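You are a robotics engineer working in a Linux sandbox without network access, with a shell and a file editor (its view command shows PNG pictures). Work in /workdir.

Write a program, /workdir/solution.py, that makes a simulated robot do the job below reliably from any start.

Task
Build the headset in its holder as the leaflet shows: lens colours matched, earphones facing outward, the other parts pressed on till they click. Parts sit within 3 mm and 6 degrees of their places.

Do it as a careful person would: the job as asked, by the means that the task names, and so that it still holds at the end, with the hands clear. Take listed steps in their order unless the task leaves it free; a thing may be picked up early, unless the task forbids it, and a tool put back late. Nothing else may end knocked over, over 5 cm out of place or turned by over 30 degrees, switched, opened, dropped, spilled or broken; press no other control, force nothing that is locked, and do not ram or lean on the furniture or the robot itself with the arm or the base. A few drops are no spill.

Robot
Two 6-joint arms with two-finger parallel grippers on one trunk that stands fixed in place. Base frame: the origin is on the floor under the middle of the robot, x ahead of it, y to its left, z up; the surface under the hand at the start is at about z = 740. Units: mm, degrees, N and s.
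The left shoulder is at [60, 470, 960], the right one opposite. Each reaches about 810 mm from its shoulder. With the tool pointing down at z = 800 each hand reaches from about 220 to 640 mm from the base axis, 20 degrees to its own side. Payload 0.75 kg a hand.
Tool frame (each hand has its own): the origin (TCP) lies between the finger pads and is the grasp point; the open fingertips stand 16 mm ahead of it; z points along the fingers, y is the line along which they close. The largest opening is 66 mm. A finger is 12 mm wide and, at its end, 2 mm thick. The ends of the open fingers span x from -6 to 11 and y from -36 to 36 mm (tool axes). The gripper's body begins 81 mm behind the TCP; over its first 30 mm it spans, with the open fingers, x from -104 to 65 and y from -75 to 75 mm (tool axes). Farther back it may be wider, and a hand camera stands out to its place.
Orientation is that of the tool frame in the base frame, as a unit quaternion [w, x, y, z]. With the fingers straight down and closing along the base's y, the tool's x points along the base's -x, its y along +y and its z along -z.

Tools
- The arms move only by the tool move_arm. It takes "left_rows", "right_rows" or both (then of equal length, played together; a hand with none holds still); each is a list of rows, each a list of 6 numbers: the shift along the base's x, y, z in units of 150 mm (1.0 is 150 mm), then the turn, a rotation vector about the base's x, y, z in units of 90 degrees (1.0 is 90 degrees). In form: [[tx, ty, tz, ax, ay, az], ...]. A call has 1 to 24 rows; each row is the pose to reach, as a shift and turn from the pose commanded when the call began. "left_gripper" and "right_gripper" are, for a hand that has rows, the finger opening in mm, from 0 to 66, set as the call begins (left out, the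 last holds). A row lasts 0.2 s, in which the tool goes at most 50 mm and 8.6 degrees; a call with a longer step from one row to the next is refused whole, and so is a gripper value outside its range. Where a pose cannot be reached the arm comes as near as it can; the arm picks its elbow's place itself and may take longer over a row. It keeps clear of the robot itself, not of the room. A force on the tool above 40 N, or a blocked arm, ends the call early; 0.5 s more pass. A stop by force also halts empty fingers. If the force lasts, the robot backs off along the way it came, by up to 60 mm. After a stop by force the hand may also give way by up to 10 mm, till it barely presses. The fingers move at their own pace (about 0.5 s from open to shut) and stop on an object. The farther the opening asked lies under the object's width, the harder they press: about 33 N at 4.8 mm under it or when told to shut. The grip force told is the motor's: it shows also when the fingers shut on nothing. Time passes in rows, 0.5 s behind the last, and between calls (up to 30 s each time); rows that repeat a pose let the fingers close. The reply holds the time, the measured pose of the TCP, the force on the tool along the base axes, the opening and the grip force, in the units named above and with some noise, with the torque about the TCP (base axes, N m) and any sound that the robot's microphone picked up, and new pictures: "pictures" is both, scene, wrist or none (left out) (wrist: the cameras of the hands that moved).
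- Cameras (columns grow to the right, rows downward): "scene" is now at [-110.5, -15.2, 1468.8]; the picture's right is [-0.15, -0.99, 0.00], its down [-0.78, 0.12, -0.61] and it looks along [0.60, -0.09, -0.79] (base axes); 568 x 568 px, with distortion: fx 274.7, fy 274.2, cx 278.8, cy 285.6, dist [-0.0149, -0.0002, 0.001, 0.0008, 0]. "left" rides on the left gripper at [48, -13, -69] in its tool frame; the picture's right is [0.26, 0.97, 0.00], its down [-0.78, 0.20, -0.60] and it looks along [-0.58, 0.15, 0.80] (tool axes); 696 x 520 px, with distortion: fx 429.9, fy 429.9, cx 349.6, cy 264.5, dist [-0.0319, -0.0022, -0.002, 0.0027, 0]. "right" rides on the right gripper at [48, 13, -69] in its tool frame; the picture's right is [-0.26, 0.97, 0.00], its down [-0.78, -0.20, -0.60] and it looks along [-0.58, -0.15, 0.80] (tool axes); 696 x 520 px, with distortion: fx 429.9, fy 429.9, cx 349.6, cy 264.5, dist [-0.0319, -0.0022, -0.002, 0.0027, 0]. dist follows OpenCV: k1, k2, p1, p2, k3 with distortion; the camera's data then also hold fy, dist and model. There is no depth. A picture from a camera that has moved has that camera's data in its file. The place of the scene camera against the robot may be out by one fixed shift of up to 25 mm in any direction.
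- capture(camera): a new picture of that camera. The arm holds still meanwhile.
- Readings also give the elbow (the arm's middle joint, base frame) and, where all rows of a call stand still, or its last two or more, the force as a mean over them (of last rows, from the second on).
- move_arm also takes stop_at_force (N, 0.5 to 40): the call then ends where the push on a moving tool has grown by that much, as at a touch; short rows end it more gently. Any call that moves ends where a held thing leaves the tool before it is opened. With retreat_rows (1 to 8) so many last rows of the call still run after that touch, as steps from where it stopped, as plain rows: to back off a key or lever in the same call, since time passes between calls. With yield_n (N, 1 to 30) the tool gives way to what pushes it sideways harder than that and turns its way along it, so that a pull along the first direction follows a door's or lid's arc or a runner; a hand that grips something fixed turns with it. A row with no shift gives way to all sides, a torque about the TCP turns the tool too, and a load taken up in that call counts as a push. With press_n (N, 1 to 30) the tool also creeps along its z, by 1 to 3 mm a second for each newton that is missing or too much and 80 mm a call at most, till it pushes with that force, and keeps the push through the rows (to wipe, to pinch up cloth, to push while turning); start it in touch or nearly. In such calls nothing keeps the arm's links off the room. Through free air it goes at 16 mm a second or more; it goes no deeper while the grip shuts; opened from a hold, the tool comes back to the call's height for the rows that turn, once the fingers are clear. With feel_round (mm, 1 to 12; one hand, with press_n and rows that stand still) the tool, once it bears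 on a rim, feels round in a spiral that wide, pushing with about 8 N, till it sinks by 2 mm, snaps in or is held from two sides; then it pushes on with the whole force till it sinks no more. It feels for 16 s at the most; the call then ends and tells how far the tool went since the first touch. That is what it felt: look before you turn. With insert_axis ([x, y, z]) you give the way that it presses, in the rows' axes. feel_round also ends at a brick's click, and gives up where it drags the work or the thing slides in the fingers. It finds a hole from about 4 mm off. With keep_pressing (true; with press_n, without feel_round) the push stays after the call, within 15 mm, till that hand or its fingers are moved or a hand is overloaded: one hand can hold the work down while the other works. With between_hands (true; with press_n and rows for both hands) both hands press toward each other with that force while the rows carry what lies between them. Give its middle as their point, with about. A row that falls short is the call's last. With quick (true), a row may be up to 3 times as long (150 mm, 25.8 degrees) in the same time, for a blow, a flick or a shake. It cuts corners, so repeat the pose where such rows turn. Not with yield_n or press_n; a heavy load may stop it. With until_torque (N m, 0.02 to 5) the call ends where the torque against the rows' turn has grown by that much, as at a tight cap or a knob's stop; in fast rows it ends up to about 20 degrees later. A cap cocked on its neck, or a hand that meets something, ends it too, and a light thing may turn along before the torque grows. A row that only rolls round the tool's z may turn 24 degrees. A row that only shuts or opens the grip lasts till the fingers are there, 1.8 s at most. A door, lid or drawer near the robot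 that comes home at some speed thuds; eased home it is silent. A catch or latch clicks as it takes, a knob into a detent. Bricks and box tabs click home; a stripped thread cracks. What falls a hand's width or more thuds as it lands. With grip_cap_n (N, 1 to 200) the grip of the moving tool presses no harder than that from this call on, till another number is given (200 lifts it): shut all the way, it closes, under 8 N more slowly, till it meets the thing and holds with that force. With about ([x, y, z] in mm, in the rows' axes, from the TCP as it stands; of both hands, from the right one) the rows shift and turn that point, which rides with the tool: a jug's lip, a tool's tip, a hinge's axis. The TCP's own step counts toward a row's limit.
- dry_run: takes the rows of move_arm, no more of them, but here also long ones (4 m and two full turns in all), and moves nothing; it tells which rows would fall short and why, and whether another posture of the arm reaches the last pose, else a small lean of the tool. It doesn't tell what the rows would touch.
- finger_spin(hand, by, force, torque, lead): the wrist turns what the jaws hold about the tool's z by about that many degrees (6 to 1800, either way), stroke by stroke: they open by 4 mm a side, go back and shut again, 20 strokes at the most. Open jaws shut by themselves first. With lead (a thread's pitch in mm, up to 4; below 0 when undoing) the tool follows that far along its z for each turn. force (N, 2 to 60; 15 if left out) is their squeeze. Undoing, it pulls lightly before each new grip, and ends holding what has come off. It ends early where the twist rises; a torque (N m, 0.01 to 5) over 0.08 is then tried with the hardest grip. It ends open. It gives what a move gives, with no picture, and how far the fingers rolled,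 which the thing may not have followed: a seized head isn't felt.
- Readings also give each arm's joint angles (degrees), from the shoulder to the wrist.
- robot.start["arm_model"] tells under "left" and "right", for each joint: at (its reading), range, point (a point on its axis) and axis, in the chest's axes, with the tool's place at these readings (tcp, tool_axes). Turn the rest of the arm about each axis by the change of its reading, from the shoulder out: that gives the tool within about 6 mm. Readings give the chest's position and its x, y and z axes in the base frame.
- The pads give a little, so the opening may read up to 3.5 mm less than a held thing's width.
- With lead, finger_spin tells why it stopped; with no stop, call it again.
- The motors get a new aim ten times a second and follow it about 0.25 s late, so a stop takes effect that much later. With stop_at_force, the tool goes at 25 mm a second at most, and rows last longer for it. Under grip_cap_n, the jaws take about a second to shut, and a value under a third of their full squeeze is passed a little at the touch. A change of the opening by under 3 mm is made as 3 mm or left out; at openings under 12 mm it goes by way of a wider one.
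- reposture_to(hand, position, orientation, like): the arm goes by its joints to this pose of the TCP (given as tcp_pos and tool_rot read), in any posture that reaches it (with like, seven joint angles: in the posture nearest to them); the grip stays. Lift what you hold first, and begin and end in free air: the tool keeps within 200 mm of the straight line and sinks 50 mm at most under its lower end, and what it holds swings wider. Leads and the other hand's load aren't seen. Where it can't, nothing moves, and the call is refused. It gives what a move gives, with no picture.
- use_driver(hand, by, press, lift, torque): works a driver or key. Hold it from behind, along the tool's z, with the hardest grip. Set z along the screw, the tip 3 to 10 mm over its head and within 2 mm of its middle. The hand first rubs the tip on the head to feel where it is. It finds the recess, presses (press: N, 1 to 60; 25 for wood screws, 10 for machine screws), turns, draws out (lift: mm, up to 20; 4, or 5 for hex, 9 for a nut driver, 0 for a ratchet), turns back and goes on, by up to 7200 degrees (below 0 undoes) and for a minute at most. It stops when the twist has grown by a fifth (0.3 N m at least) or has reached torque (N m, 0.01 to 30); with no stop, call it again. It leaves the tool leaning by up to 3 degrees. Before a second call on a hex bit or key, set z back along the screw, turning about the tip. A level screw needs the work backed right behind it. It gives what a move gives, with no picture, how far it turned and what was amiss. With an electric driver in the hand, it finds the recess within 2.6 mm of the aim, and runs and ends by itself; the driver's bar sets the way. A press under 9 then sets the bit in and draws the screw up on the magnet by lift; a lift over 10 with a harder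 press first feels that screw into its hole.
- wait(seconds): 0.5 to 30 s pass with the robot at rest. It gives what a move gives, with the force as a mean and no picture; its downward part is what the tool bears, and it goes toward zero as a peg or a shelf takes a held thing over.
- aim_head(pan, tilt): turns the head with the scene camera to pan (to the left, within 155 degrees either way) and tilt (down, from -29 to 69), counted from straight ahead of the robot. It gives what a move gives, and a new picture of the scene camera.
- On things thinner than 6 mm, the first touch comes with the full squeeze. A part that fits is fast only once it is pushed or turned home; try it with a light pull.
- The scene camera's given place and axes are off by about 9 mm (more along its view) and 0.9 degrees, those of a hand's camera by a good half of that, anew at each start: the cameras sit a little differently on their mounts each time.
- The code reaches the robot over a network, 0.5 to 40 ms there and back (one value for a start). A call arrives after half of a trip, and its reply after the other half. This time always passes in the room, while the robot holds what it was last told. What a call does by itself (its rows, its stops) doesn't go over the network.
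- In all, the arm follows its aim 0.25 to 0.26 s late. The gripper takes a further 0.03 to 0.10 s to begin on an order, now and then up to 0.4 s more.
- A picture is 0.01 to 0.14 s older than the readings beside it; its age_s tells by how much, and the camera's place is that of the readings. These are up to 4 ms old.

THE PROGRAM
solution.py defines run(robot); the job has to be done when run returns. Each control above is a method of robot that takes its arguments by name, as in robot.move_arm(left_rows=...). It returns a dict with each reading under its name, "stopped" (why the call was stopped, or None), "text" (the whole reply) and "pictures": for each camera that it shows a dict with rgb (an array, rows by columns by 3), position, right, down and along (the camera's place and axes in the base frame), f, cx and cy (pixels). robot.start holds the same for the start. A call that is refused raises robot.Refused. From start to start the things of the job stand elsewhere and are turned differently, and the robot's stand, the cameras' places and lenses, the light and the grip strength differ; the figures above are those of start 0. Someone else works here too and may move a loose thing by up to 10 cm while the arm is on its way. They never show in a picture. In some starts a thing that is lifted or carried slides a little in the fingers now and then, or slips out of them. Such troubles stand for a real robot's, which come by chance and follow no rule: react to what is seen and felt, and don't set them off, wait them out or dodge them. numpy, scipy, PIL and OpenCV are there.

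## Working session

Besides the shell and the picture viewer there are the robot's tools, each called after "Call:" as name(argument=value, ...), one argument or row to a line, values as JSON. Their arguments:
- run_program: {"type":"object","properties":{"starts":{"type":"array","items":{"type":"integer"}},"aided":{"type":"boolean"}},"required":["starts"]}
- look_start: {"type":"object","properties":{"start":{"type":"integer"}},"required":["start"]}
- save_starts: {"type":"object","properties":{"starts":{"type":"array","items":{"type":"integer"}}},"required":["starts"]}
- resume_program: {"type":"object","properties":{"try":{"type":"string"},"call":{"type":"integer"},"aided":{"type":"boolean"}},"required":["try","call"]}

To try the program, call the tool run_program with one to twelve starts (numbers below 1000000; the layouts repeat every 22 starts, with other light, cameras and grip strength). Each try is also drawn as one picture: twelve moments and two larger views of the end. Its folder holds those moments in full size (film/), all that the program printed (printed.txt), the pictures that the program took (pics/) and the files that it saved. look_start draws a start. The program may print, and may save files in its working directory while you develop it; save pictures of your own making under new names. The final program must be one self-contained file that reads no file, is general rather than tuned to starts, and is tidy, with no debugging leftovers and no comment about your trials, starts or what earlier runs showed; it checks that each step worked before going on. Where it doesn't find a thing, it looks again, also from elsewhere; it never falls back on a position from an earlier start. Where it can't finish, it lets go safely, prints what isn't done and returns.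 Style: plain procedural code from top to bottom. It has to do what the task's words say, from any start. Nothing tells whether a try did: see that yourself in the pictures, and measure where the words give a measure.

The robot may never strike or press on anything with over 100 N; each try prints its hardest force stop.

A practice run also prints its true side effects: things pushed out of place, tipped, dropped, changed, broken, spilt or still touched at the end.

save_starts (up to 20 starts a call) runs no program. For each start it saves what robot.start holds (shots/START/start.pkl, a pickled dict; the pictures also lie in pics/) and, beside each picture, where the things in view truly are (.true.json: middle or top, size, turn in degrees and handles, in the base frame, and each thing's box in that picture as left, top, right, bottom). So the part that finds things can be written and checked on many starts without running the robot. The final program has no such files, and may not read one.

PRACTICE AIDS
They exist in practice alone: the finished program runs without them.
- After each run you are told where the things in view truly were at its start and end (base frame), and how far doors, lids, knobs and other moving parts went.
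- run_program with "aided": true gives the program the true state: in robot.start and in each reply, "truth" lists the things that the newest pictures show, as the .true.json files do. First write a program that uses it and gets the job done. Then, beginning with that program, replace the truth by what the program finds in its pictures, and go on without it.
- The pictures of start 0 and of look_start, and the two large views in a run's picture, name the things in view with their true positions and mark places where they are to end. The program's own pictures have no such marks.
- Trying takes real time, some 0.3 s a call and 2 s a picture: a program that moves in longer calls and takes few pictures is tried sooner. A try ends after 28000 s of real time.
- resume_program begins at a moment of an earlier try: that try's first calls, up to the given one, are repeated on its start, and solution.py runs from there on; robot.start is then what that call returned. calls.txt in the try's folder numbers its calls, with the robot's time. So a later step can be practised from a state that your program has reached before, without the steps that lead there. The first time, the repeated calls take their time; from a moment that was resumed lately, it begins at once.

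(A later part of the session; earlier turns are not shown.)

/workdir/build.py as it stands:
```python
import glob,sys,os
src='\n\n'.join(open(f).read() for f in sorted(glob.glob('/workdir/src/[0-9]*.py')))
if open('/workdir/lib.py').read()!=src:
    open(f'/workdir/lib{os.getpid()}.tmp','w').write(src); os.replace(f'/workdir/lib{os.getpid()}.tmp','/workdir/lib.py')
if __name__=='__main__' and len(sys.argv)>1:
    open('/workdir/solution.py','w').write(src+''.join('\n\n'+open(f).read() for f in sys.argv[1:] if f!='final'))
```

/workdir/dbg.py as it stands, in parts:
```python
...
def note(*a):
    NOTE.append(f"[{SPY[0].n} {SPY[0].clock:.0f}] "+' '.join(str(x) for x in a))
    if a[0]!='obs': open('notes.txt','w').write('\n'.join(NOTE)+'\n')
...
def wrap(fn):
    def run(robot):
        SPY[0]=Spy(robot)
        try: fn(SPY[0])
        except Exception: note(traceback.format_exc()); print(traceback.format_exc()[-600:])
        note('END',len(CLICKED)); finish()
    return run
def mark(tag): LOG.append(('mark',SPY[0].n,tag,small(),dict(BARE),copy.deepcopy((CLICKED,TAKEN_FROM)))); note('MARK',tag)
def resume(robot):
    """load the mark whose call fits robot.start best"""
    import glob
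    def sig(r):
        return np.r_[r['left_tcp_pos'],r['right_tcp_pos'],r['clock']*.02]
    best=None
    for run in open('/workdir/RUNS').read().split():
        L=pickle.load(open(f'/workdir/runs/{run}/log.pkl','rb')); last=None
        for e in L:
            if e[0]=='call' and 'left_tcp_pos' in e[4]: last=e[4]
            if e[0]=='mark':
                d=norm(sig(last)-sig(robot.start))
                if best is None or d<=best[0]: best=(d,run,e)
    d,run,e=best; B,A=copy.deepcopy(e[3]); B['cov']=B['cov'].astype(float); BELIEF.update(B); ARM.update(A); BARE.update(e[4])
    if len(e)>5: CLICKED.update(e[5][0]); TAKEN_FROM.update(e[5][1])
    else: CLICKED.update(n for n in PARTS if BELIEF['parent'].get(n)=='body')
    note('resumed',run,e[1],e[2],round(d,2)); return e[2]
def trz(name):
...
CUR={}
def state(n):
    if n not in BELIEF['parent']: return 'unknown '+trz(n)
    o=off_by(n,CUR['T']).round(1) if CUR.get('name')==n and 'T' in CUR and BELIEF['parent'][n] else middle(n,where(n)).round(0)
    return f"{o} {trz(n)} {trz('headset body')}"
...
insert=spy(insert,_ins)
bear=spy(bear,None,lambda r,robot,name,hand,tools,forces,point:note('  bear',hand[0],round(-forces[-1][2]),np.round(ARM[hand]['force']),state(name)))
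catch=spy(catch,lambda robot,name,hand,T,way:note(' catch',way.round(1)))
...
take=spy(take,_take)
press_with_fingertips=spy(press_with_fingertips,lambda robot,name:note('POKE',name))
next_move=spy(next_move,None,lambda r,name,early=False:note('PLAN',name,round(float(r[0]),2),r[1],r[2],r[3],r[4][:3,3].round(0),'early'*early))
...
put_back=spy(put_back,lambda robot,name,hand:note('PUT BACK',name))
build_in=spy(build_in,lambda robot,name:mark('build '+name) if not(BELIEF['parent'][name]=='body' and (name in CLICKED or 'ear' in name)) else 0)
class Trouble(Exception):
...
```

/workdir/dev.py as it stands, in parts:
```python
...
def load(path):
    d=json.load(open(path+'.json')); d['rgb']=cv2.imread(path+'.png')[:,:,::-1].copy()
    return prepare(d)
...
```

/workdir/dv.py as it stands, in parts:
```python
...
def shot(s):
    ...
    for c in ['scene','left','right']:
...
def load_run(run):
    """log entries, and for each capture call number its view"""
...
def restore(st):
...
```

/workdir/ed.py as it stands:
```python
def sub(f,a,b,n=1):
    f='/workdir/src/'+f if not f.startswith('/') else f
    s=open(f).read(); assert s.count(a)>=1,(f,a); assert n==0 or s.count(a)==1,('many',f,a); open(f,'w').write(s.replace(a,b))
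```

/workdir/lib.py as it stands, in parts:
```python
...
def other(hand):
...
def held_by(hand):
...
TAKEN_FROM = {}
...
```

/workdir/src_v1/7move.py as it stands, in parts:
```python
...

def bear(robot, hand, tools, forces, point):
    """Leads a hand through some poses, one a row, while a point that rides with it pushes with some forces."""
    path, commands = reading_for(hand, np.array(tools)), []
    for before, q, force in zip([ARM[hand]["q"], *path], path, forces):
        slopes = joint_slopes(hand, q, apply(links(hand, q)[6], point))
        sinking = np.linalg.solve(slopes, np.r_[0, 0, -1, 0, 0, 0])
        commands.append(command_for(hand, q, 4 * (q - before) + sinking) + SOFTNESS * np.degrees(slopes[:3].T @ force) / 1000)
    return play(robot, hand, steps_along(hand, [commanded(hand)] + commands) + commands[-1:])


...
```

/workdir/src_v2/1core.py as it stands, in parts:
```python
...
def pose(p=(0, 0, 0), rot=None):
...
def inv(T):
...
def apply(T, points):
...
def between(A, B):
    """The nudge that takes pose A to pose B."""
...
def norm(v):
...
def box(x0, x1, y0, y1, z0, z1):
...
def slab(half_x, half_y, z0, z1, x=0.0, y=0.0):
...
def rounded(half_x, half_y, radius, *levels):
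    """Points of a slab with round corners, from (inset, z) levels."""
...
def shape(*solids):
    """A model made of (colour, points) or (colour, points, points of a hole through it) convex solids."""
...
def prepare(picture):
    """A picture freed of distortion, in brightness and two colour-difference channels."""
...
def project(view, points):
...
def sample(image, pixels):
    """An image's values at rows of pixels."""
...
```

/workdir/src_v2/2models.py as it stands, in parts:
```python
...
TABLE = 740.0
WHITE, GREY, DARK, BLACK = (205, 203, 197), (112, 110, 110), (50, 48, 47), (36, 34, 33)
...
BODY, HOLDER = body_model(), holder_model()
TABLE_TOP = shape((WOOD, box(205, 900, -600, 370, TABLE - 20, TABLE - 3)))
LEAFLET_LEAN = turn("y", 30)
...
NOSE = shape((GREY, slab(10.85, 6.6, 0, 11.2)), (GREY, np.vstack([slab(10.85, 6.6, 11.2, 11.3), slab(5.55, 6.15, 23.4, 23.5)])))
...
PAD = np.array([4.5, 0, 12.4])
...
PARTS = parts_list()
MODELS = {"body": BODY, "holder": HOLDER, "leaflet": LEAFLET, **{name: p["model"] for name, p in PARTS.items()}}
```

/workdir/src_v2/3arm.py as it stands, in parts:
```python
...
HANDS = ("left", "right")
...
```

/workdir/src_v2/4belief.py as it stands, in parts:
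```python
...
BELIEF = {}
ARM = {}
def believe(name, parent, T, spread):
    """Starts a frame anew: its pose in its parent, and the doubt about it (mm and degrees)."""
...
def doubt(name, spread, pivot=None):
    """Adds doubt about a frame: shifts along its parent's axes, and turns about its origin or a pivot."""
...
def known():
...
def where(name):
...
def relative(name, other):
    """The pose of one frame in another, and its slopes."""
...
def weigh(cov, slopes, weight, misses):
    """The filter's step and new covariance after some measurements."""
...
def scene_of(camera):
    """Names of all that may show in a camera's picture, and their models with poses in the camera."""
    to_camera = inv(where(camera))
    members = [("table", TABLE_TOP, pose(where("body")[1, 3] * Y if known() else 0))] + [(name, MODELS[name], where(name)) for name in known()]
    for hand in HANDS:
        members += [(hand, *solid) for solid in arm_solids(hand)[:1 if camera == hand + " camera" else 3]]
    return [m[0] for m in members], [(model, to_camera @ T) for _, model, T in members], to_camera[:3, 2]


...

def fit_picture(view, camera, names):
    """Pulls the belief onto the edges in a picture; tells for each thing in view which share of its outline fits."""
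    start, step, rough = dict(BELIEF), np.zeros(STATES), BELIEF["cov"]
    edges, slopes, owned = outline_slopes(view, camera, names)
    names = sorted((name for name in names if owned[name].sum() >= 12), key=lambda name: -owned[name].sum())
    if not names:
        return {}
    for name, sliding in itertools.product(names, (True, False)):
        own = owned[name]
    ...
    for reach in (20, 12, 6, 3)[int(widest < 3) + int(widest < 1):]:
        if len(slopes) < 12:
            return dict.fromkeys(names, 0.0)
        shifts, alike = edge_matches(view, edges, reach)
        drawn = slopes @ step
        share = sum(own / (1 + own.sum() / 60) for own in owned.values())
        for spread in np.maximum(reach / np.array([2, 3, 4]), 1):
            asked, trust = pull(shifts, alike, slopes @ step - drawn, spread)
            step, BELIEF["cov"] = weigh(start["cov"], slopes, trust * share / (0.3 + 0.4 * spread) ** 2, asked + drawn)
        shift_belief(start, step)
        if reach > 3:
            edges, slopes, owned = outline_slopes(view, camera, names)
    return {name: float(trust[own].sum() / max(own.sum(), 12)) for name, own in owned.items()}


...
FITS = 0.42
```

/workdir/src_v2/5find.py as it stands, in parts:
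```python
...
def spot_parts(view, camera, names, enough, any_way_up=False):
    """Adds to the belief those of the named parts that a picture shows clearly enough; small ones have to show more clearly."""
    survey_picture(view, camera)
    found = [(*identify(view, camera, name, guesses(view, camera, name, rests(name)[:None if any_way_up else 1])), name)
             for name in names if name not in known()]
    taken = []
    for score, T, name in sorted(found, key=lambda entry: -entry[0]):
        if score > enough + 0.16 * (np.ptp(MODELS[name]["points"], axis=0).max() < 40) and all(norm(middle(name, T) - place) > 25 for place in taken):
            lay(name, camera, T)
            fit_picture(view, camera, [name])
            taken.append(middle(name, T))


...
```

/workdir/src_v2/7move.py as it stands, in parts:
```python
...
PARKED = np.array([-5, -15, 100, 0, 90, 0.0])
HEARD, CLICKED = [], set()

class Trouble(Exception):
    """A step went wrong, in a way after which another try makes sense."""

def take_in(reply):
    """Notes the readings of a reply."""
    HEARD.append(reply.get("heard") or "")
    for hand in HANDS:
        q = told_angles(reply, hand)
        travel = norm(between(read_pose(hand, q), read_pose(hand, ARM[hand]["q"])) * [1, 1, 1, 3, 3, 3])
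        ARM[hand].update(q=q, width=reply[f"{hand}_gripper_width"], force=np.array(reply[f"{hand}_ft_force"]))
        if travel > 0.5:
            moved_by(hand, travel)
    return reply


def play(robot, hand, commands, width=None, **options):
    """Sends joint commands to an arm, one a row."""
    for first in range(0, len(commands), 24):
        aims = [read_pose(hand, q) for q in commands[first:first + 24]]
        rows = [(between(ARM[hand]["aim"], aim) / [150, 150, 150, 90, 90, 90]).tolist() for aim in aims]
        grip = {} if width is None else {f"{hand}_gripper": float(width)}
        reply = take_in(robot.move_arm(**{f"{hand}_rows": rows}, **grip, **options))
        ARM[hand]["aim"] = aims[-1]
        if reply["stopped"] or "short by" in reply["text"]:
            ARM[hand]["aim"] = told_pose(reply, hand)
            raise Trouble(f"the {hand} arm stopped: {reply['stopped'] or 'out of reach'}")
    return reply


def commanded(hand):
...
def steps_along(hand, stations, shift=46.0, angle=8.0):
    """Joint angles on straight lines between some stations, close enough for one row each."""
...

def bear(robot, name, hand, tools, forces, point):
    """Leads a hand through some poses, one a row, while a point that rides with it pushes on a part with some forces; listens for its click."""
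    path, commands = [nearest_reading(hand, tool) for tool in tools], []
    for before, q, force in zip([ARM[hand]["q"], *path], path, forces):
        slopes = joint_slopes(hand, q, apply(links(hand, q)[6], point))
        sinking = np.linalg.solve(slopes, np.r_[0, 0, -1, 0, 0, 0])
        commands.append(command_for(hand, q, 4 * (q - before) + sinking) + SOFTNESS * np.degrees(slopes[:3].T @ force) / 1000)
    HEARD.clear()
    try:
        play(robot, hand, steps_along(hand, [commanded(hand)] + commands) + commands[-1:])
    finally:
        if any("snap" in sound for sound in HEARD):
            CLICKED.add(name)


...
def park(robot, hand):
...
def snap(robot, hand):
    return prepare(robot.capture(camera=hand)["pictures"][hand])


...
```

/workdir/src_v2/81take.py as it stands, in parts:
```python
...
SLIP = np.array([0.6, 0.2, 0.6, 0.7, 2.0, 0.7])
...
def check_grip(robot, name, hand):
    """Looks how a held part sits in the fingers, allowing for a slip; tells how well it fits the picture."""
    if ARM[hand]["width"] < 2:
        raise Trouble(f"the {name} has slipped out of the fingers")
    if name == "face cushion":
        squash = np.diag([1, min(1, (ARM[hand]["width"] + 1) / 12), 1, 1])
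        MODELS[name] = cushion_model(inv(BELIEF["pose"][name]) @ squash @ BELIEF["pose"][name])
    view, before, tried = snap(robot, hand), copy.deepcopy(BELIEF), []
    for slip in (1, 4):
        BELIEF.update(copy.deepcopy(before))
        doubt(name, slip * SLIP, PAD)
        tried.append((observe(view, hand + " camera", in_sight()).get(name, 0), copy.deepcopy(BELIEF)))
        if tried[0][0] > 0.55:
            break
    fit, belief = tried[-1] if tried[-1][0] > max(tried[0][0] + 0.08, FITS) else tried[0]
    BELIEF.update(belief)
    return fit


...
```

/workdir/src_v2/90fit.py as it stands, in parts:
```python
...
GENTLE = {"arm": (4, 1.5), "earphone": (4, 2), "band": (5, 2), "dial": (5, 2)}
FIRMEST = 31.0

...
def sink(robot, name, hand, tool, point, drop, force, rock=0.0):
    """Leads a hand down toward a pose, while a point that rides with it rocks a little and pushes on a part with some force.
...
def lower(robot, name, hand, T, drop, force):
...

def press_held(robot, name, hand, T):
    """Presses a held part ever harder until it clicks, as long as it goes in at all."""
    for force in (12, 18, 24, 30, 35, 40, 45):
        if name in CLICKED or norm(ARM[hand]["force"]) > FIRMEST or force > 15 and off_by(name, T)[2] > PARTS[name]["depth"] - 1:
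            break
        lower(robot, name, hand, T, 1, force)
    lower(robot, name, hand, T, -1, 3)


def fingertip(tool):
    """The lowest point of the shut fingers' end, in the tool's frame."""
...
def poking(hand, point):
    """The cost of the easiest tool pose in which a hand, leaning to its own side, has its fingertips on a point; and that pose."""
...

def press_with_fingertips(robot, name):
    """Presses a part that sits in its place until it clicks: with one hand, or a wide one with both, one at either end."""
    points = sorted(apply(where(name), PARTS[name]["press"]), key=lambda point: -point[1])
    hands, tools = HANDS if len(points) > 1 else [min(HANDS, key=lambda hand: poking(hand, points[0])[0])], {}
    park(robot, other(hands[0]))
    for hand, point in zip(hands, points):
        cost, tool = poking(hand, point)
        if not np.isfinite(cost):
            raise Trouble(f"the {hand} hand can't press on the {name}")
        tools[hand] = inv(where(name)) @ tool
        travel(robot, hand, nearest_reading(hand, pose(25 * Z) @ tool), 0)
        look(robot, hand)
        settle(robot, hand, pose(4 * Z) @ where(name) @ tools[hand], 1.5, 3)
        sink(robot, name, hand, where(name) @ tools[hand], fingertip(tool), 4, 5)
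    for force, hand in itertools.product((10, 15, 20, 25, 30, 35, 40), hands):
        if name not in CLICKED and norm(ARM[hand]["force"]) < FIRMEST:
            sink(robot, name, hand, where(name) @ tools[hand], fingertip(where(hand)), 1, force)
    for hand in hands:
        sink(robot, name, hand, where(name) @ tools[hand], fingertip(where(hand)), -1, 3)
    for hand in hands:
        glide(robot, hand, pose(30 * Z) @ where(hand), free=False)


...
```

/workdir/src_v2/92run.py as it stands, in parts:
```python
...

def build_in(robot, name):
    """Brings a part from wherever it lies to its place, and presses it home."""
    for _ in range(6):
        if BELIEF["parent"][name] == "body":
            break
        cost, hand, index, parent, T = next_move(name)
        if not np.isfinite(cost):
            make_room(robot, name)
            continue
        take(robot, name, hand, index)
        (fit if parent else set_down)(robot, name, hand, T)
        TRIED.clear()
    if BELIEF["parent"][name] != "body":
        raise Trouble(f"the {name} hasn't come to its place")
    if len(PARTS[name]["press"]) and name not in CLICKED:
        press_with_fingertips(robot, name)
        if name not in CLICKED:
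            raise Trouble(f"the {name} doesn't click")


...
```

View /workdir/v/a.png

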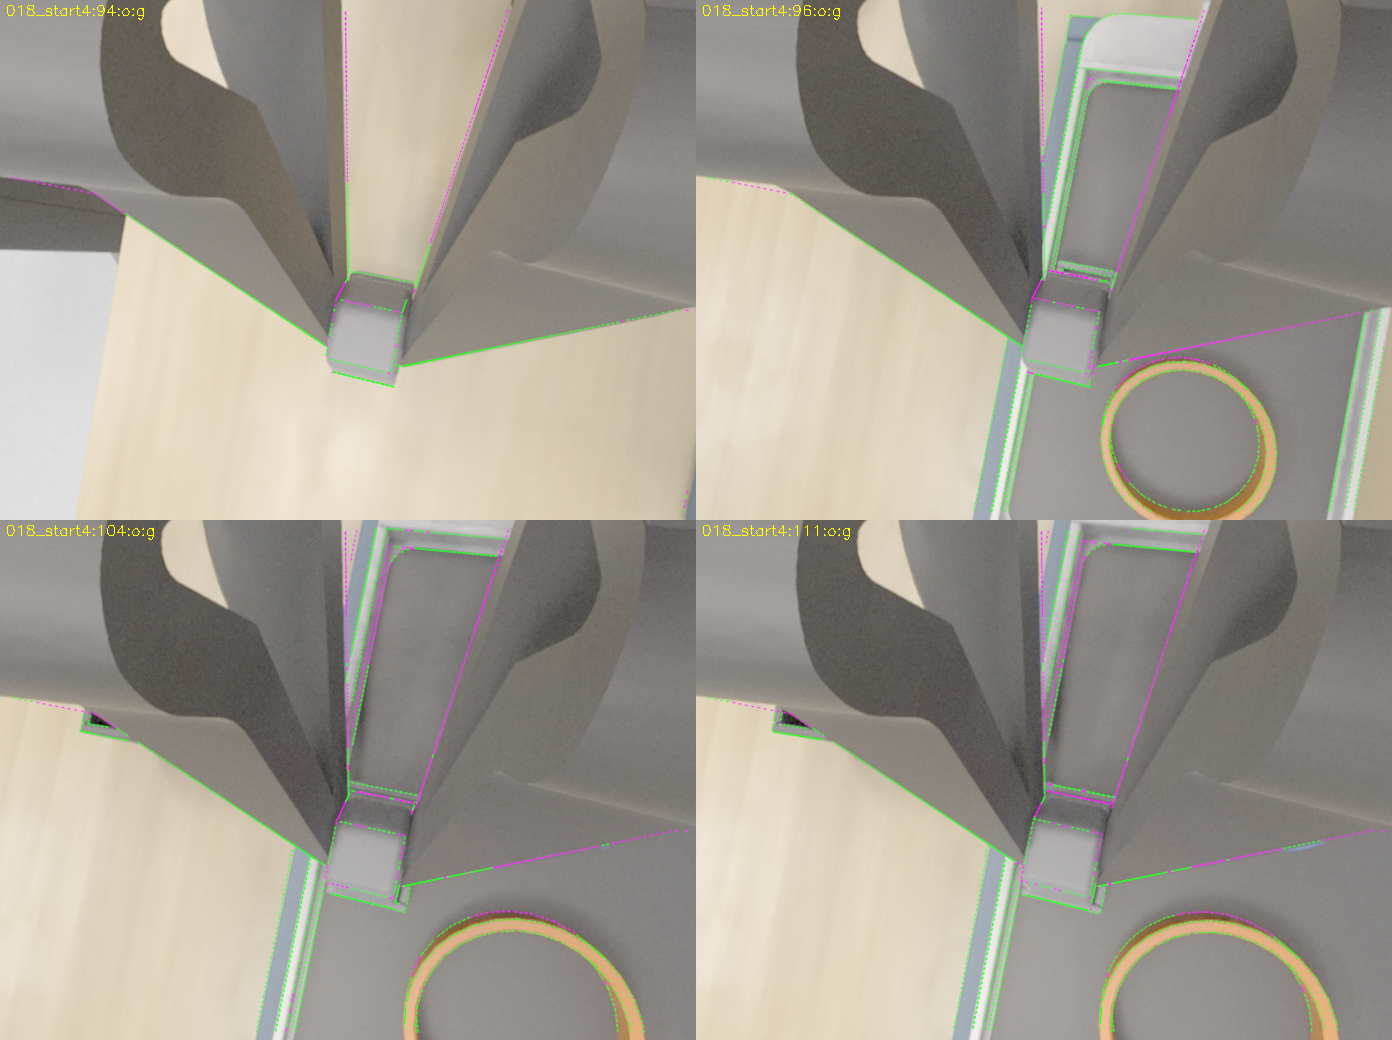

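```bash
cd /workdir && cat > t_drift.py <<'E'
# in-hand estimate with wide doubt, against the pose believed at the grasp (tool axes)
from dv import *
import sys,collections
def cases(runs,want):
    for run in runs:
        L,view=load_run(run); first={}; seen=set()
        for e in L:
            if e[0]=='observe':
                B=e[4][0]
                held=[n for n in PARTS if B['parent'].get(n) in HANDS]
                for n in list(first):
                    if n not in held: del first[n]
                for n in held:
                    first.setdefault(n,B['pose'][n])
                    if want in n and e[1] not in seen and e[2].startswith(B['parent'][n]): seen.add(e[1]); yield run,e,n,first[n],view(e[1],e[2])
def drift(C,model=None,slip=4):
    out=[]
    for run,e,n,G,v in C:
        if model: MODELS[n]=model
        restore(e[4]); h=BELIEF['parent'][n]; believe(n,h,G,[0]*6); doubt(n,slip*SLIP,PAD)
        f=fit_picture(v,e[2],[n]).get(n,0); P=pose(PAD)
        d=between(P,BELIEF['pose'][n]@inv(G)@P); ray=PAD-BELIEF['pose'][e[2]][:3,3]; ray/=norm(ray)
        out.append([f,d[:3]@ray,*d[[0,2,4]]])
    return np.array(out)
RUNS=['018_start1','018_start2','018_start4','018_start6']
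if __name__=='__main__':
    for want in sys.argv[1:]:
        C=list(cases(RUNS,want)); o=drift(C); print(want,len(o),'fit,ray,x,z,ry mean',o.mean(0),'rms',np.sqrt((o**2).mean(0)))
E
OMP_NUM_THREADS=1 python3 t_drift.py nose barrel ring "strap arm" ear band dial; python3 - <<'E'
from t_drift import *
C=list(cases(RUNS,'nose')); ims=[]
for run,e,n,G,v in C[::len(C)//11][:12]:
    restore(e[4]); c=project(v,apply(relative(n,e[2])[0],[0,0,12])).astype(int)
    im=np.clip(v['rgb'][...,::-1],0,255)[c[1]-80:c[1]+80,c[0]-80:c[0]+80]
    ims.append(cv2.resize((255*(im/255)**.6).astype(np.uint8),None,fx=2,fy=2,interpolation=cv2.INTER_CUBIC))
cv2.imwrite('v/a.png',np.vstack([np.hstack(ims[i:i+4]) for i in (0,4,8)]))
E
```

```text
nose 30 fit,ray,x,z,ry mean [ 0.61 -0.7   0.34 -0.63 -0.43] rms [0.61 3.28 1.67 2.91 3.29]
barrel 40 fit,ray,x,z,ry mean [0.65 0.21 0.12 0.27 1.14] rms [0.65 1.11 0.94 0.95 2.44]
ring 40 fit,ray,x,z,ry mean [0.73 0.24 0.48 0.47 0.24] rms [0.73 1.19 1.33 1.79 1.3 ]
strap arm 48 fit,ray,x,z,ry mean [ 0.65 -0.53  0.27 -0.48  0.34] rms [0.66 1.27 0.73 1.13 1.41]
ear 46 fit,ray,x,z,ry mean [0.63 0.26 0.37 0.49 0.77] rms [0.63 1.06 0.77 1.44 2.24]
band 25 fit,ray,x,z,ry mean [ 0.55 -0.27  0.14 -0.28  0.45] rms [0.55 0.84 0.64 0.68 1.01]
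dial 26 fit,ray,x,z,ry mean [ 0.64 -0.33  0.21 -0.3   0.2 ] rms [0.66 1.59 1.96 0.9  1.91]
```

View /workdir/v/a.png

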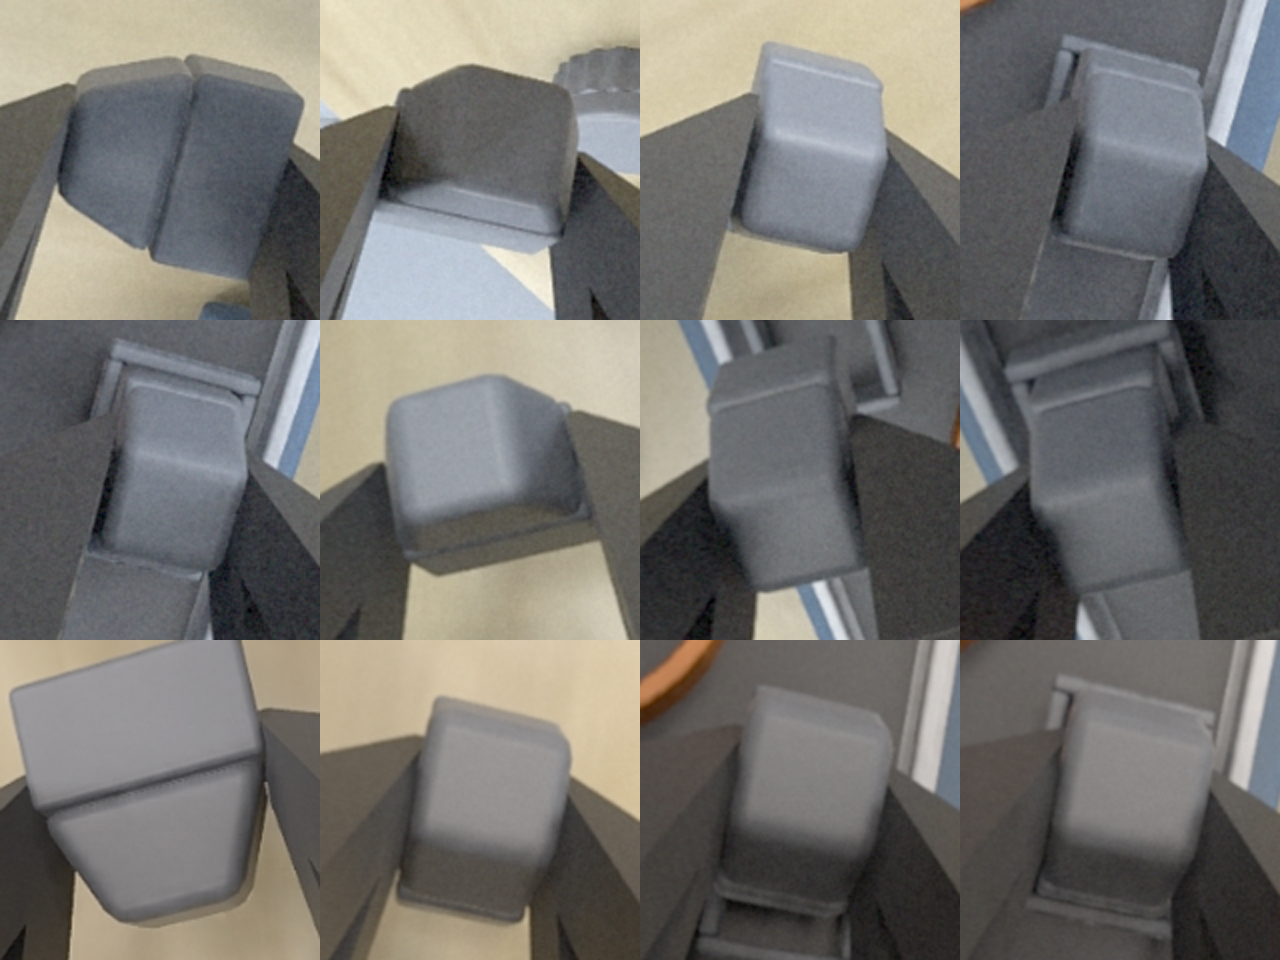

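```bash
cd /workdir && cat > t_nose.py <<'E'
from t_drift import *
C=list(cases(RUNS+['014_start2','014_start5','014_start21'],'nose')); print(len(C))
def nose(bx,by,rb,tx,h,r,fy):
    base=rounded(bx,by,rb,(0.3*rb,0),(0,0.5*rb),(0,11.3-.5*rb),(0.3*rb,11.3)) if rb else slab(bx,by,0,11.3)
    top=np.vstack([rounded(bx-.3,fy,r,(0,11.3),(0,11.4)),rounded(tx,fy,r,(0,h-r),(0.134*r,h-.5*r),(0.5*r,h-.134*r),(0.98*r,h))])
    return shape((GREY,base),(GREY,top))
def score(m,tag):
    o=drift(C,m); print(tag,'mean',o.mean(0),'rms',np.sqrt((o**2).mean(0))[1:],flush=True)
score(NOSE,'old')
for p in [(10.9,6.9,0,6.6,23.8,2,6.9),(10.9,6.9,0,6.2,23.8,1.5,6.7),(10.85,6.7,0,6.6,23.5,2,6.6),(10.9,6.9,0.8,6.6,23.8,2,6.9),(10.9,6.9,0,7,23.8,2,6.9)]: score(nose(*p),p)
E
OMP_NUM_THREADS=1 python3 t_nose.py
```

```text
51
old mean [ 0.62 -0.33  0.25 -0.27 -1.31] rms [2.92 1.43 2.63 3.55]
(10.9, 6.9, 0, 6.6, 23.8, 2, 6.9) mean [0.63 0.   0.46 0.22 0.49] rms [4.62 2.39 3.98 5.71]
(10.9, 6.9, 0, 6.2, 23.8, 1.5, 6.7) mean [ 0.6   0.42  0.26  0.59 -0.79] rms [3.84 2.01 3.38 4.54]
(10.85, 6.7, 0, 6.6, 23.5, 2, 6.6) mean [ 0.62 -0.57  0.61 -0.36 -1.57] rms [3.7  2.01 3.21 5.1 ]
(10.9, 6.9, 0.8, 6.6, 23.8, 2, 6.9) mean [ 0.6   0.44  0.2   0.55 -0.71] rms [2.36 1.36 2.09 6.16]
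(10.9, 6.9, 0, 7, 23.8, 2, 6.9) mean [ 0.63  0.25  0.33  0.42 -0.06] rms [4.11 2.25 3.48 5.04]
```

```bash
cd /workdir && cat > t_d2.py <<'E'
from t_drift import *
for want in ['nose','barrel','ring','strap arm','ear','band','dial']:
    C=list(cases(RUNS,want)); o=drift(C,slip=1.5); print(want,len(o),'fit,ray,x,z,ry mean',o.mean(0),'rms',np.sqrt((o**2).mean(0))[1:])
E
OMP_NUM_THREADS=1 python3 t_d2.py; python3 - <<'E'
from ed import sub
sub('4belief.py','''            step, BELIEF["cov"] = weigh(start["cov"], slopes, trust * share / (0.3 + 0.4 * spread) ** 2, asked + drawn)
''','''            weight = trust * share / (0.3 + 0.4 * spread) ** 2
            rows = without_swell(np.c_[slopes, asked + drawn], weight, edges, owned)
            step, BELIEF["cov"] = weigh(start["cov"], rows[:, :-1], weight, rows[:, -1])
''')
sub('4belief.py','''def fit_picture(''','''def without_swell(rows, weight, edges, owned):
    """Measurements of outlines, less what it would explain if each outline were drawn a little too wide or narrow all round."""
    for own in (own for name, own in owned.items() if own.any() and name in PARTS):
        outward = np.sign(((edges["pixels"][own] - edges["pixels"][own].mean(0)) * edges["normal"][own]).sum(1))
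        total = weight[own].sum() + 1e-9
        rows[own] -= (1 - (1 + 0.7 ** 2 * total) ** -0.5) * np.outer(outward, outward * weight[own] @ rows[own] / total)
    return rows


def fit_picture(''')
E
OMP_NUM_THREADS=1 python3 t_d2.py
```

```text
nose 30 fit,ray,x,z,ry mean [ 0.59 -0.37  0.14 -0.37 -0.46] rms [1.43 0.59 1.37 2.28]
barrel 40 fit,ray,x,z,ry mean [0.65 0.21 0.12 0.27 1.15] rms [1.07 0.91 0.92 2.36]
ring 40 fit,ray,x,z,ry mean [0.72 0.22 0.48 0.45 0.26] rms [1.11 1.33 1.7  1.28]
strap arm 48 fit,ray,x,z,ry mean [ 0.65 -0.27  0.17 -0.24  0.45] rms [0.63 0.48 0.55 0.97]
ear 46 fit,ray,x,z,ry mean [0.62 0.09 0.39 0.3  0.6 ] rms [0.82 0.82 1.12 1.78]
band 25 fit,ray,x,z,ry mean [ 0.55 -0.37  0.18 -0.36  0.46] rms [0.77 0.56 0.66 0.98]
dial 26 fit,ray,x,z,ry mean [ 0.64 -0.09 -0.08 -0.16 -0.32] rms [0.52 0.83 0.39 1.49]
nose 30 fit,ray,x,z,ry mean [ 0.59 -0.5   0.16 -0.51 -0.4 ] rms [0.8  0.4  0.85 2.37]
barrel 40 fit,ray,x,z,ry mean [0.64 0.27 0.09 0.32 1.2 ] rms [0.98 0.88 0.85 2.38]
ring 40 fit,ray,x,z,ry mean [0.66 0.7  0.25 0.87 0.27] rms [1.   1.31 1.58 1.28]
strap arm 48 fit,ray,x,z,ry mean [ 0.65 -0.14  0.11 -0.13  0.26] rms [0.43 0.4  0.4  0.86]
ear 46 fit,ray,x,z,ry mean [0.62 0.29 0.31 0.48 0.61] rms [0.83 0.83 1.09 1.75]
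band 25 fit,ray,x,z,ry mean [ 0.54 -0.74  0.3  -0.71  0.33] rms [1.09 0.65 0.98 0.92]
dial 26 fit,ray,x,z,ry mean [ 0.63 -0.07 -0.11 -0.16  0.06] rms [0.27 0.75 0.24 1.3 ]
```

```bash
cd /workdir && python3 - <<'E'
from ed import sub
sub('4belief.py','if own.any() and name in PARTS):','if own.any() and name in SMALL):')
sub('4belief.py','if each outline were','if a small part were')
sub('2models.py','''MODELS = {"body"''','''SMALL = [name for name, p in PARTS.items() if np.ptp(p["model"]["points"], axis=0).max() < 40]
MODELS = {"body"''')
sub('5find.py','0.16 * (np.ptp(MODELS[name]["points"], axis=0).max() < 40)','0.16 * (name in SMALL)')
# grip check
sub('81take.py','for slip in (1, 4):','for slip in (0.5, 4):')
sub('81take.py','tried[-1][0] > max(tried[0][0] + 0.08, FITS)','tried[-1][0] > max(1.3 * tried[0][0], FITS)')
# clicks
sub('7move.py','HEARD, CLICKED = [], set()','HEARD = {"clicks": 0}')
sub('7move.py','''def take_in(reply):
    """Notes the readings of a reply."""
    HEARD.append(reply.get("heard") or "")
''','''def listen(reply):
    """Counts the parts that have clicked home and not popped out again."""
    sounds = reply.get("heard") or ""
    HEARD["clicks"] += sounds.count("snap") - sounds.count("pop")
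    return reply


def clicked(name):
    return name in CLICKING[:max(HEARD["clicks"], 0)]


def take_in(reply):
    """Notes the readings of a reply."""
    listen(reply)
''')
sub('7move.py','prepare(robot.capture(camera=hand)["pictures"][hand])','prepare(listen(robot.capture(camera=hand))["pictures"][hand])')
sub('7move.py','''    HEARD.clear()
    try:
        play(robot, hand, steps_along(hand, [commanded(hand)] + commands) + commands[-1:])
    finally:
        if any("snap" in sound for sound in HEARD):
            CLICKED.add(name)
''','''    play(robot, hand, steps_along(hand, [commanded(hand)] + commands) + commands[-1:])
''')
sub('7move.py','pushes on a part with some forces; listens for its click."""','pushes with some forces."""')
sub('7move.py','def bear(robot, name, hand,','def bear(robot, hand,')
sub('2models.py','SMALL = [','CLICKING = [name for name, p in PARTS.items() if len(p["press"])]\nSMALL = [')
E
grep -n "CLICKED\|sink(\|bear(" src/*.py | cut -c1-150; python3 - <<'E'
import pickle,glob
# table extents against the body
import json
for s in range(0,22,3):
    print(s,[ (t['name'],t['centre']) for t in json.load(open(f'/workdir/shots/{s}/pics/000_scene.true.json'))['things'] if t['name'] in('headset body',)])
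E
```

```text
src/7move.py:108:def bear(robot, hand, tools, forces, point):
src/90fit.py:55:        bear(robot, name, hand, tools[phase], forces[phase], BELIEF["pose"][name][:3, 3])
src/90fit.py:59:def sink(robot, name, hand, tool, point, drop, force, rock=0.0):
src/90fit.py:66:    bear(robot, name, hand, tools, [-force * min(1, 0.6 + k / 8) * Z for k in range(count)], point)
src/90fit.py:74:    sink(robot, name, hand, tool_for(name, "body", T), BELIEF["pose"][name][:3, 3], drop, force, rock)
src/90fit.py:80:        if name in CLICKED or norm(ARM[hand]["force"]) > FIRMEST or force > 15 and off_by(name, T)[2] > PARTS[name]["depth"] - 1:
src/90fit.py:117:        sink(robot, name, hand, where(name) @ tools[hand], fingertip(tool), 4, 5)
src/90fit.py:119:        if name not in CLICKED and norm(ARM[hand]["force"]) < FIRMEST:
src/90fit.py:120:            sink(robot, name, hand, where(name) @ tools[hand], fingertip(where(hand)), 1, force)
src/90fit.py:122:        sink(robot, name, hand, where(name) @ tools[hand], fingertip(where(hand)), -1, 3)
src/90fit.py:144:        if name in CLICKED or off_by(name, T)[2] < 3.5:
src/90fit.py:156:    if look(robot, hand)[1].get(name, 0) < FITS and name not in CLICKED:
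src/92run.py:8:        if name in CLICKED:
src/92run.py:44:    if len(PARTS[name]["press"]) and name not in CLICKED:
src/92run.py:46:        if name not in CLICKED:
src/92run.py:57:            if name not in known() or trouble and name not in CLICKED:
0 [('headset body', [447.0, -115.0, 777.0])]
3 [('headset body', [497.0, -65.0, 777.0])]
6 [('headset body', [547.0, 35.0, 777.0])]
9 [('headset body', [497.0, 35.0, 777.0])]
12 [('headset body', [547.0, 35.0, 777.0])]
15 [('headset body', [547.0, -15.0, 777.0])]
18 [('headset body', [497.0, 85.0, 777.0])]
21 [('headset body', [497.0, -65.0, 777.0])]
```

```bash
cd /workdir && OMP_NUM_THREADS=1 python3 - <<'E'
from dv import *
ims=[]
for s in (0,1,4,9):
    d,TR=shot(s); v=prepare(d['pictures']['scene']); b=[t for t in TR if t['name']=='headset body'][0]['centre']
    x,y=np.meshgrid(np.arange(500,-400,-2.5),np.arange(500,-900,-2.5),indexing='ij'); P=np.stack([x+b[0],y+b[1],0*x+740],-1)
    im=np.clip(sample(v['rgb'],project(v,apply(inv(v['told']),P)))[...,::-1],0,255).astype(np.uint8).copy()
    im[::40,::4]=(0,255,0); im[::4,::40]=(0,255,0); im[200,:]=im[:,200]=(0,0,255); ims.append(im)
cv2.imwrite('v/a.png',np.vstack([np.hstack(ims[:2]),np.hstack(ims[2:])]))
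E
```

```text
(no output)
```

View /workdir/v/a.png

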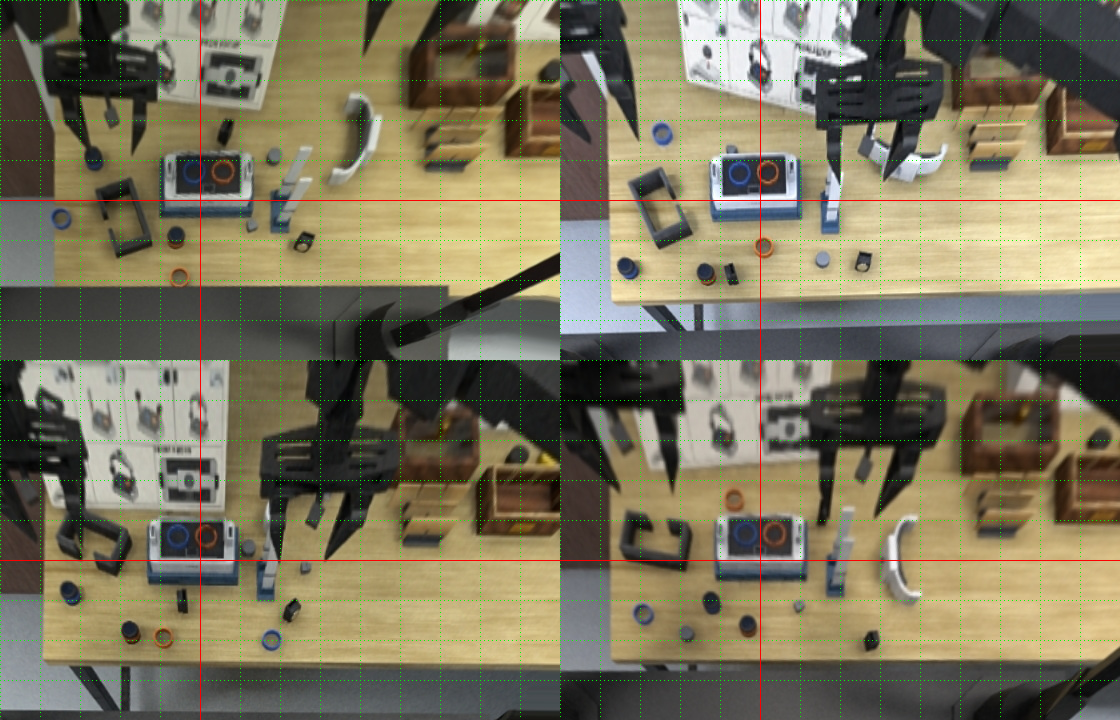

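```bash
cd /workdir && python3 - <<'E'
from ed import sub
sub('2models.py','box(205, 900, -600, 370, TABLE - 20, TABLE - 3)','box(-245, 450, -600, 360, -20, -3)')
sub('4belief.py','''[("table", TABLE_TOP, pose(where("body")[1, 3] * Y if known() else 0))] + [(name, MODELS[name], where(name)) for name in known()]''',
 '''[("table", TABLE_TOP, pose(where("body")[:3, 3] if known() else 0))] + [(name, MODELS[name], where(name)) for name in known()]''')
sub('90fit.py','bear(robot, name, hand,','bear(robot, hand,',0)
sub('90fit.py','sink(robot, name, hand,','sink(robot, hand,',0)
sub('90fit.py','''    bear(robot, hand, tools, [-force * min(1, 0.6 + k / 8) * Z for k in range(count)], point)
''','''    bear(robot, hand, tools, -np.outer(np.interp(range(count), [-1, 3], [ARM[hand]["push"], force]), Z), point)
''')
sub('7move.py','''    play(robot, hand, steps_along(hand, [commanded(hand)] + commands) + commands[-1:])
''','''    play(robot, hand, steps_along(hand, [commanded(hand)] + commands) + commands[-1:])
    ARM[hand]["push"] = -forces[-1][2]
''')
sub('7move.py','''        ARM[hand]["aim"] = aims[-1]
''','''        ARM[hand].update(aim=aims[-1], push=0.0)
''')
sub('90fit.py','if name in CLICKED or norm(','if clicked(name) or norm(')
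sub('90fit.py','''    lower(robot, name, hand, T, -1, 3)
''','''    ease_off(robot, hand, BELIEF["pose"][name][:3, 3])
''')
sub('90fit.py','''def press_held(''','''def ease_off(robot, hand, point):
    """Lets a push fade, without lifting or rocking what it bears on."""
    bear(robot, hand, [where(hand)] * 6, -np.outer(np.linspace(ARM[hand]["push"], 6, 7)[1:], Z), point)


def press_held(''')
sub('90fit.py','def press_with_fingertips(robot, name):\n    """Presses a part that sits in its place until it clicks: with one hand, or a wide one with both, one at either end."""\n',
 'def press_with_fingertips(robot, name):\n    """Presses a part that sits in its place until there is a click: with one hand, or a wide one with both, one at either end."""\n    clicks = HEARD["clicks"]\n')
sub('90fit.py','if name not in CLICKED and norm(ARM','if HEARD["clicks"] <= clicks and norm(ARM')
sub('90fit.py','''        sink(robot, hand, where(name) @ tools[hand], fingertip(where(hand)), -1, 3)
''','''        ease_off(robot, hand, fingertip(where(hand)))
''')
sub('90fit.py','if name in CLICKED or off_by','if clicked(name) or off_by')
sub('90fit.py','and name not in CLICKED:','and not clicked(name):')
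sub('92run.py','if name in CLICKED:','if clicked(name):')
sub('92run.py','''    if len(PARTS[name]["press"]) and name not in CLICKED:
        press_with_fingertips(robot, name)
        if name not in CLICKED:
            raise Trouble(f"the {name} doesn't click")
''','''    if name in CLICKING and not clicked(name):
        press_with_fingertips(robot, name)
        if not clicked(name):
            raise Trouble(f"the {name} doesn't click")
''')
sub('92run.py','trouble and name not in CLICKED','trouble and not clicked(name)')
E
```

```text
(no output)
```

```bash
cd /workdir && cat > clicks.py <<'E'
import sys,re,glob,collections
D=collections.defaultdict(list)
for p in sys.argv[1:]:
  for f in sorted(glob.glob(f'runs/{p}*/notes.txt')):
    L=[l for l in open(f) if ' obs ' not in l]; name=None
    for i,l in enumerate(L):
        if 'MARK build' in l: name=l.split()[-1]
        if 'snap' in l and '!' in l:
            m=re.search(r'bear \w (\d+) \[(.*?)\]',L[i+1])
            if m: F=[float(x) for x in m.group(2).split()]; D[name].append(f"{m.group(1)}:{F[2]:.0f}/{sum(x*x for x in F)**.5:.0f}")
for k,v in D.items(): print(k,*v)
E
python3 clicks.py 015 016 017 018
```

```text
band 18:21/21 12:13/13 24:23/24 24:21/22 24:23/25
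dial 18:14/15 30:22/24 30:21/21 30:20/20 30:22/25
guard 18:15/16 12:12/13 30:24/25 18:11/12
barrel 30:16/16 30:14/17 24:20/21 18:16/17 30:20/23 30:19/23 24:13/20 30:16/21
ring 18:12/16 30:19/19 24:19/20 30:25/26 35:22/22 30:25/25 35:22/25 30:19/26
cushion 10:14/18 10:12/14 10:11/11 10:13/15
arm 18:12/13 30:23/23 35:27/27 18:18/18 24:23/24 18:16/17 18:13/13 24:18/18
```

```bash
cd /workdir && python3 - <<'E'
from ed import sub
sub('90fit.py','FIRMEST = 31.0','FIRMEST = 33.0')
sub('90fit.py','(12, 18, 24, 30, 35, 40, 45)','(12, 18, 24, 29, 34, 38, 42, 46, 50)')
sub('90fit.py','(10, 15, 20, 25, 30, 35, 40)','(10, 15, 20, 25, 30, 34, 38, 42, 46)')
sub('7move.py','HEARD = {"clicks": 0}','HEARD = {"clicks": 0, "pops": 0}')
sub('7move.py','''    HEARD["clicks"] += sounds''','''    HEARD["pops"] += sounds.count("pop")
    HEARD["clicks"] += sounds''')
sub('92run.py','''    if name in CLICKING and not clicked(name):
        press_with_fingertips(robot, name)
        if not clicked(name):
            raise Trouble(f"the {name} doesn't click")
''','''    if name in CLICKING:
        press_home(robot, name)
''')
sub('92run.py','''def build_in(''','''def press_home(robot, name):
    """Presses a part that hasn't clicked yet and, if something has popped out, the parts before it too."""
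    so_far = CLICKING[:CLICKING.index(name) + 1]
    for pressed in so_far[::-1] if HEARD["pops"] else [name]:
        if not clicked(name):
            press_with_fingertips(robot, pressed)
    if not clicked(name):
        raise Trouble(f"the {name} doesn't click")
    HEARD["pops"] = 0


def build_in(''')
sub('90fit.py','''    park(robot, other(hands[0]))
    for hand, point in zip(hands, points):
        cost, tool = poking(hand, point)
        if not np.isfinite(cost):
            raise Trouble(f"the {hand} hand can't press on the {name}")
''','''    park(robot, other(hands[0]))
    for hand, point in zip(hands, points):
        cost, tool = poking(hand, point)
        if not np.isfinite(cost):
            continue
''')
sub('90fit.py','42, 46), hands):','42, 46), tools):')
sub('90fit.py','''    for hand in hands:
        ease_off''','''    for hand in tools:
        ease_off''')
sub('90fit.py','''    for hand in hands:
        glide''','''    for hand in tools:
        glide''')
f='/workdir/dbg.py'
sub(f,"note('END',len(CLICKED))","note('END',HEARD)")
sub(f,"copy.deepcopy((CLICKED,TAKEN_FROM))","copy.deepcopy((HEARD,TAKEN_FROM))")
sub(f,"""    if len(e)>5: CLICKED.update(e[5][0]); TAKEN_FROM.update(e[5][1])
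    else: CLICKED.update(n for n in PARTS if BELIEF['parent'].get(n)=='body')
""","""    TAKEN_FROM.update(e[5][1]); HEARD.update(e[5][0] if isinstance(e[5][0],dict) else {'clicks':len(e[5][0])})
""")
sub(f,"lambda r,robot,name,hand,tools,forces,point:note('  bear',hand[0],round(-forces[-1][2]),np.round(ARM[hand]['force']),state(name))","lambda r,robot,hand,tools,forces,point:note('  bear',hand[0],round(-forces[-1][2]),np.round(ARM[hand]['force']),state(held_by(hand) or CUR['poke']))")
sub(f,"lambda robot,name:note('POKE',name)","lambda robot,name:(CUR.update(poke=name),note('POKE',name))")
sub(f,"name in CLICKED or 'ear' in name","clicked(name) or 'ear' in name")
E
python3 build.py dbg.py && python3 -c "import solution" && python3 -m pyflakes lib.py 2>/dev/null | head
```

```text
(no output)
```

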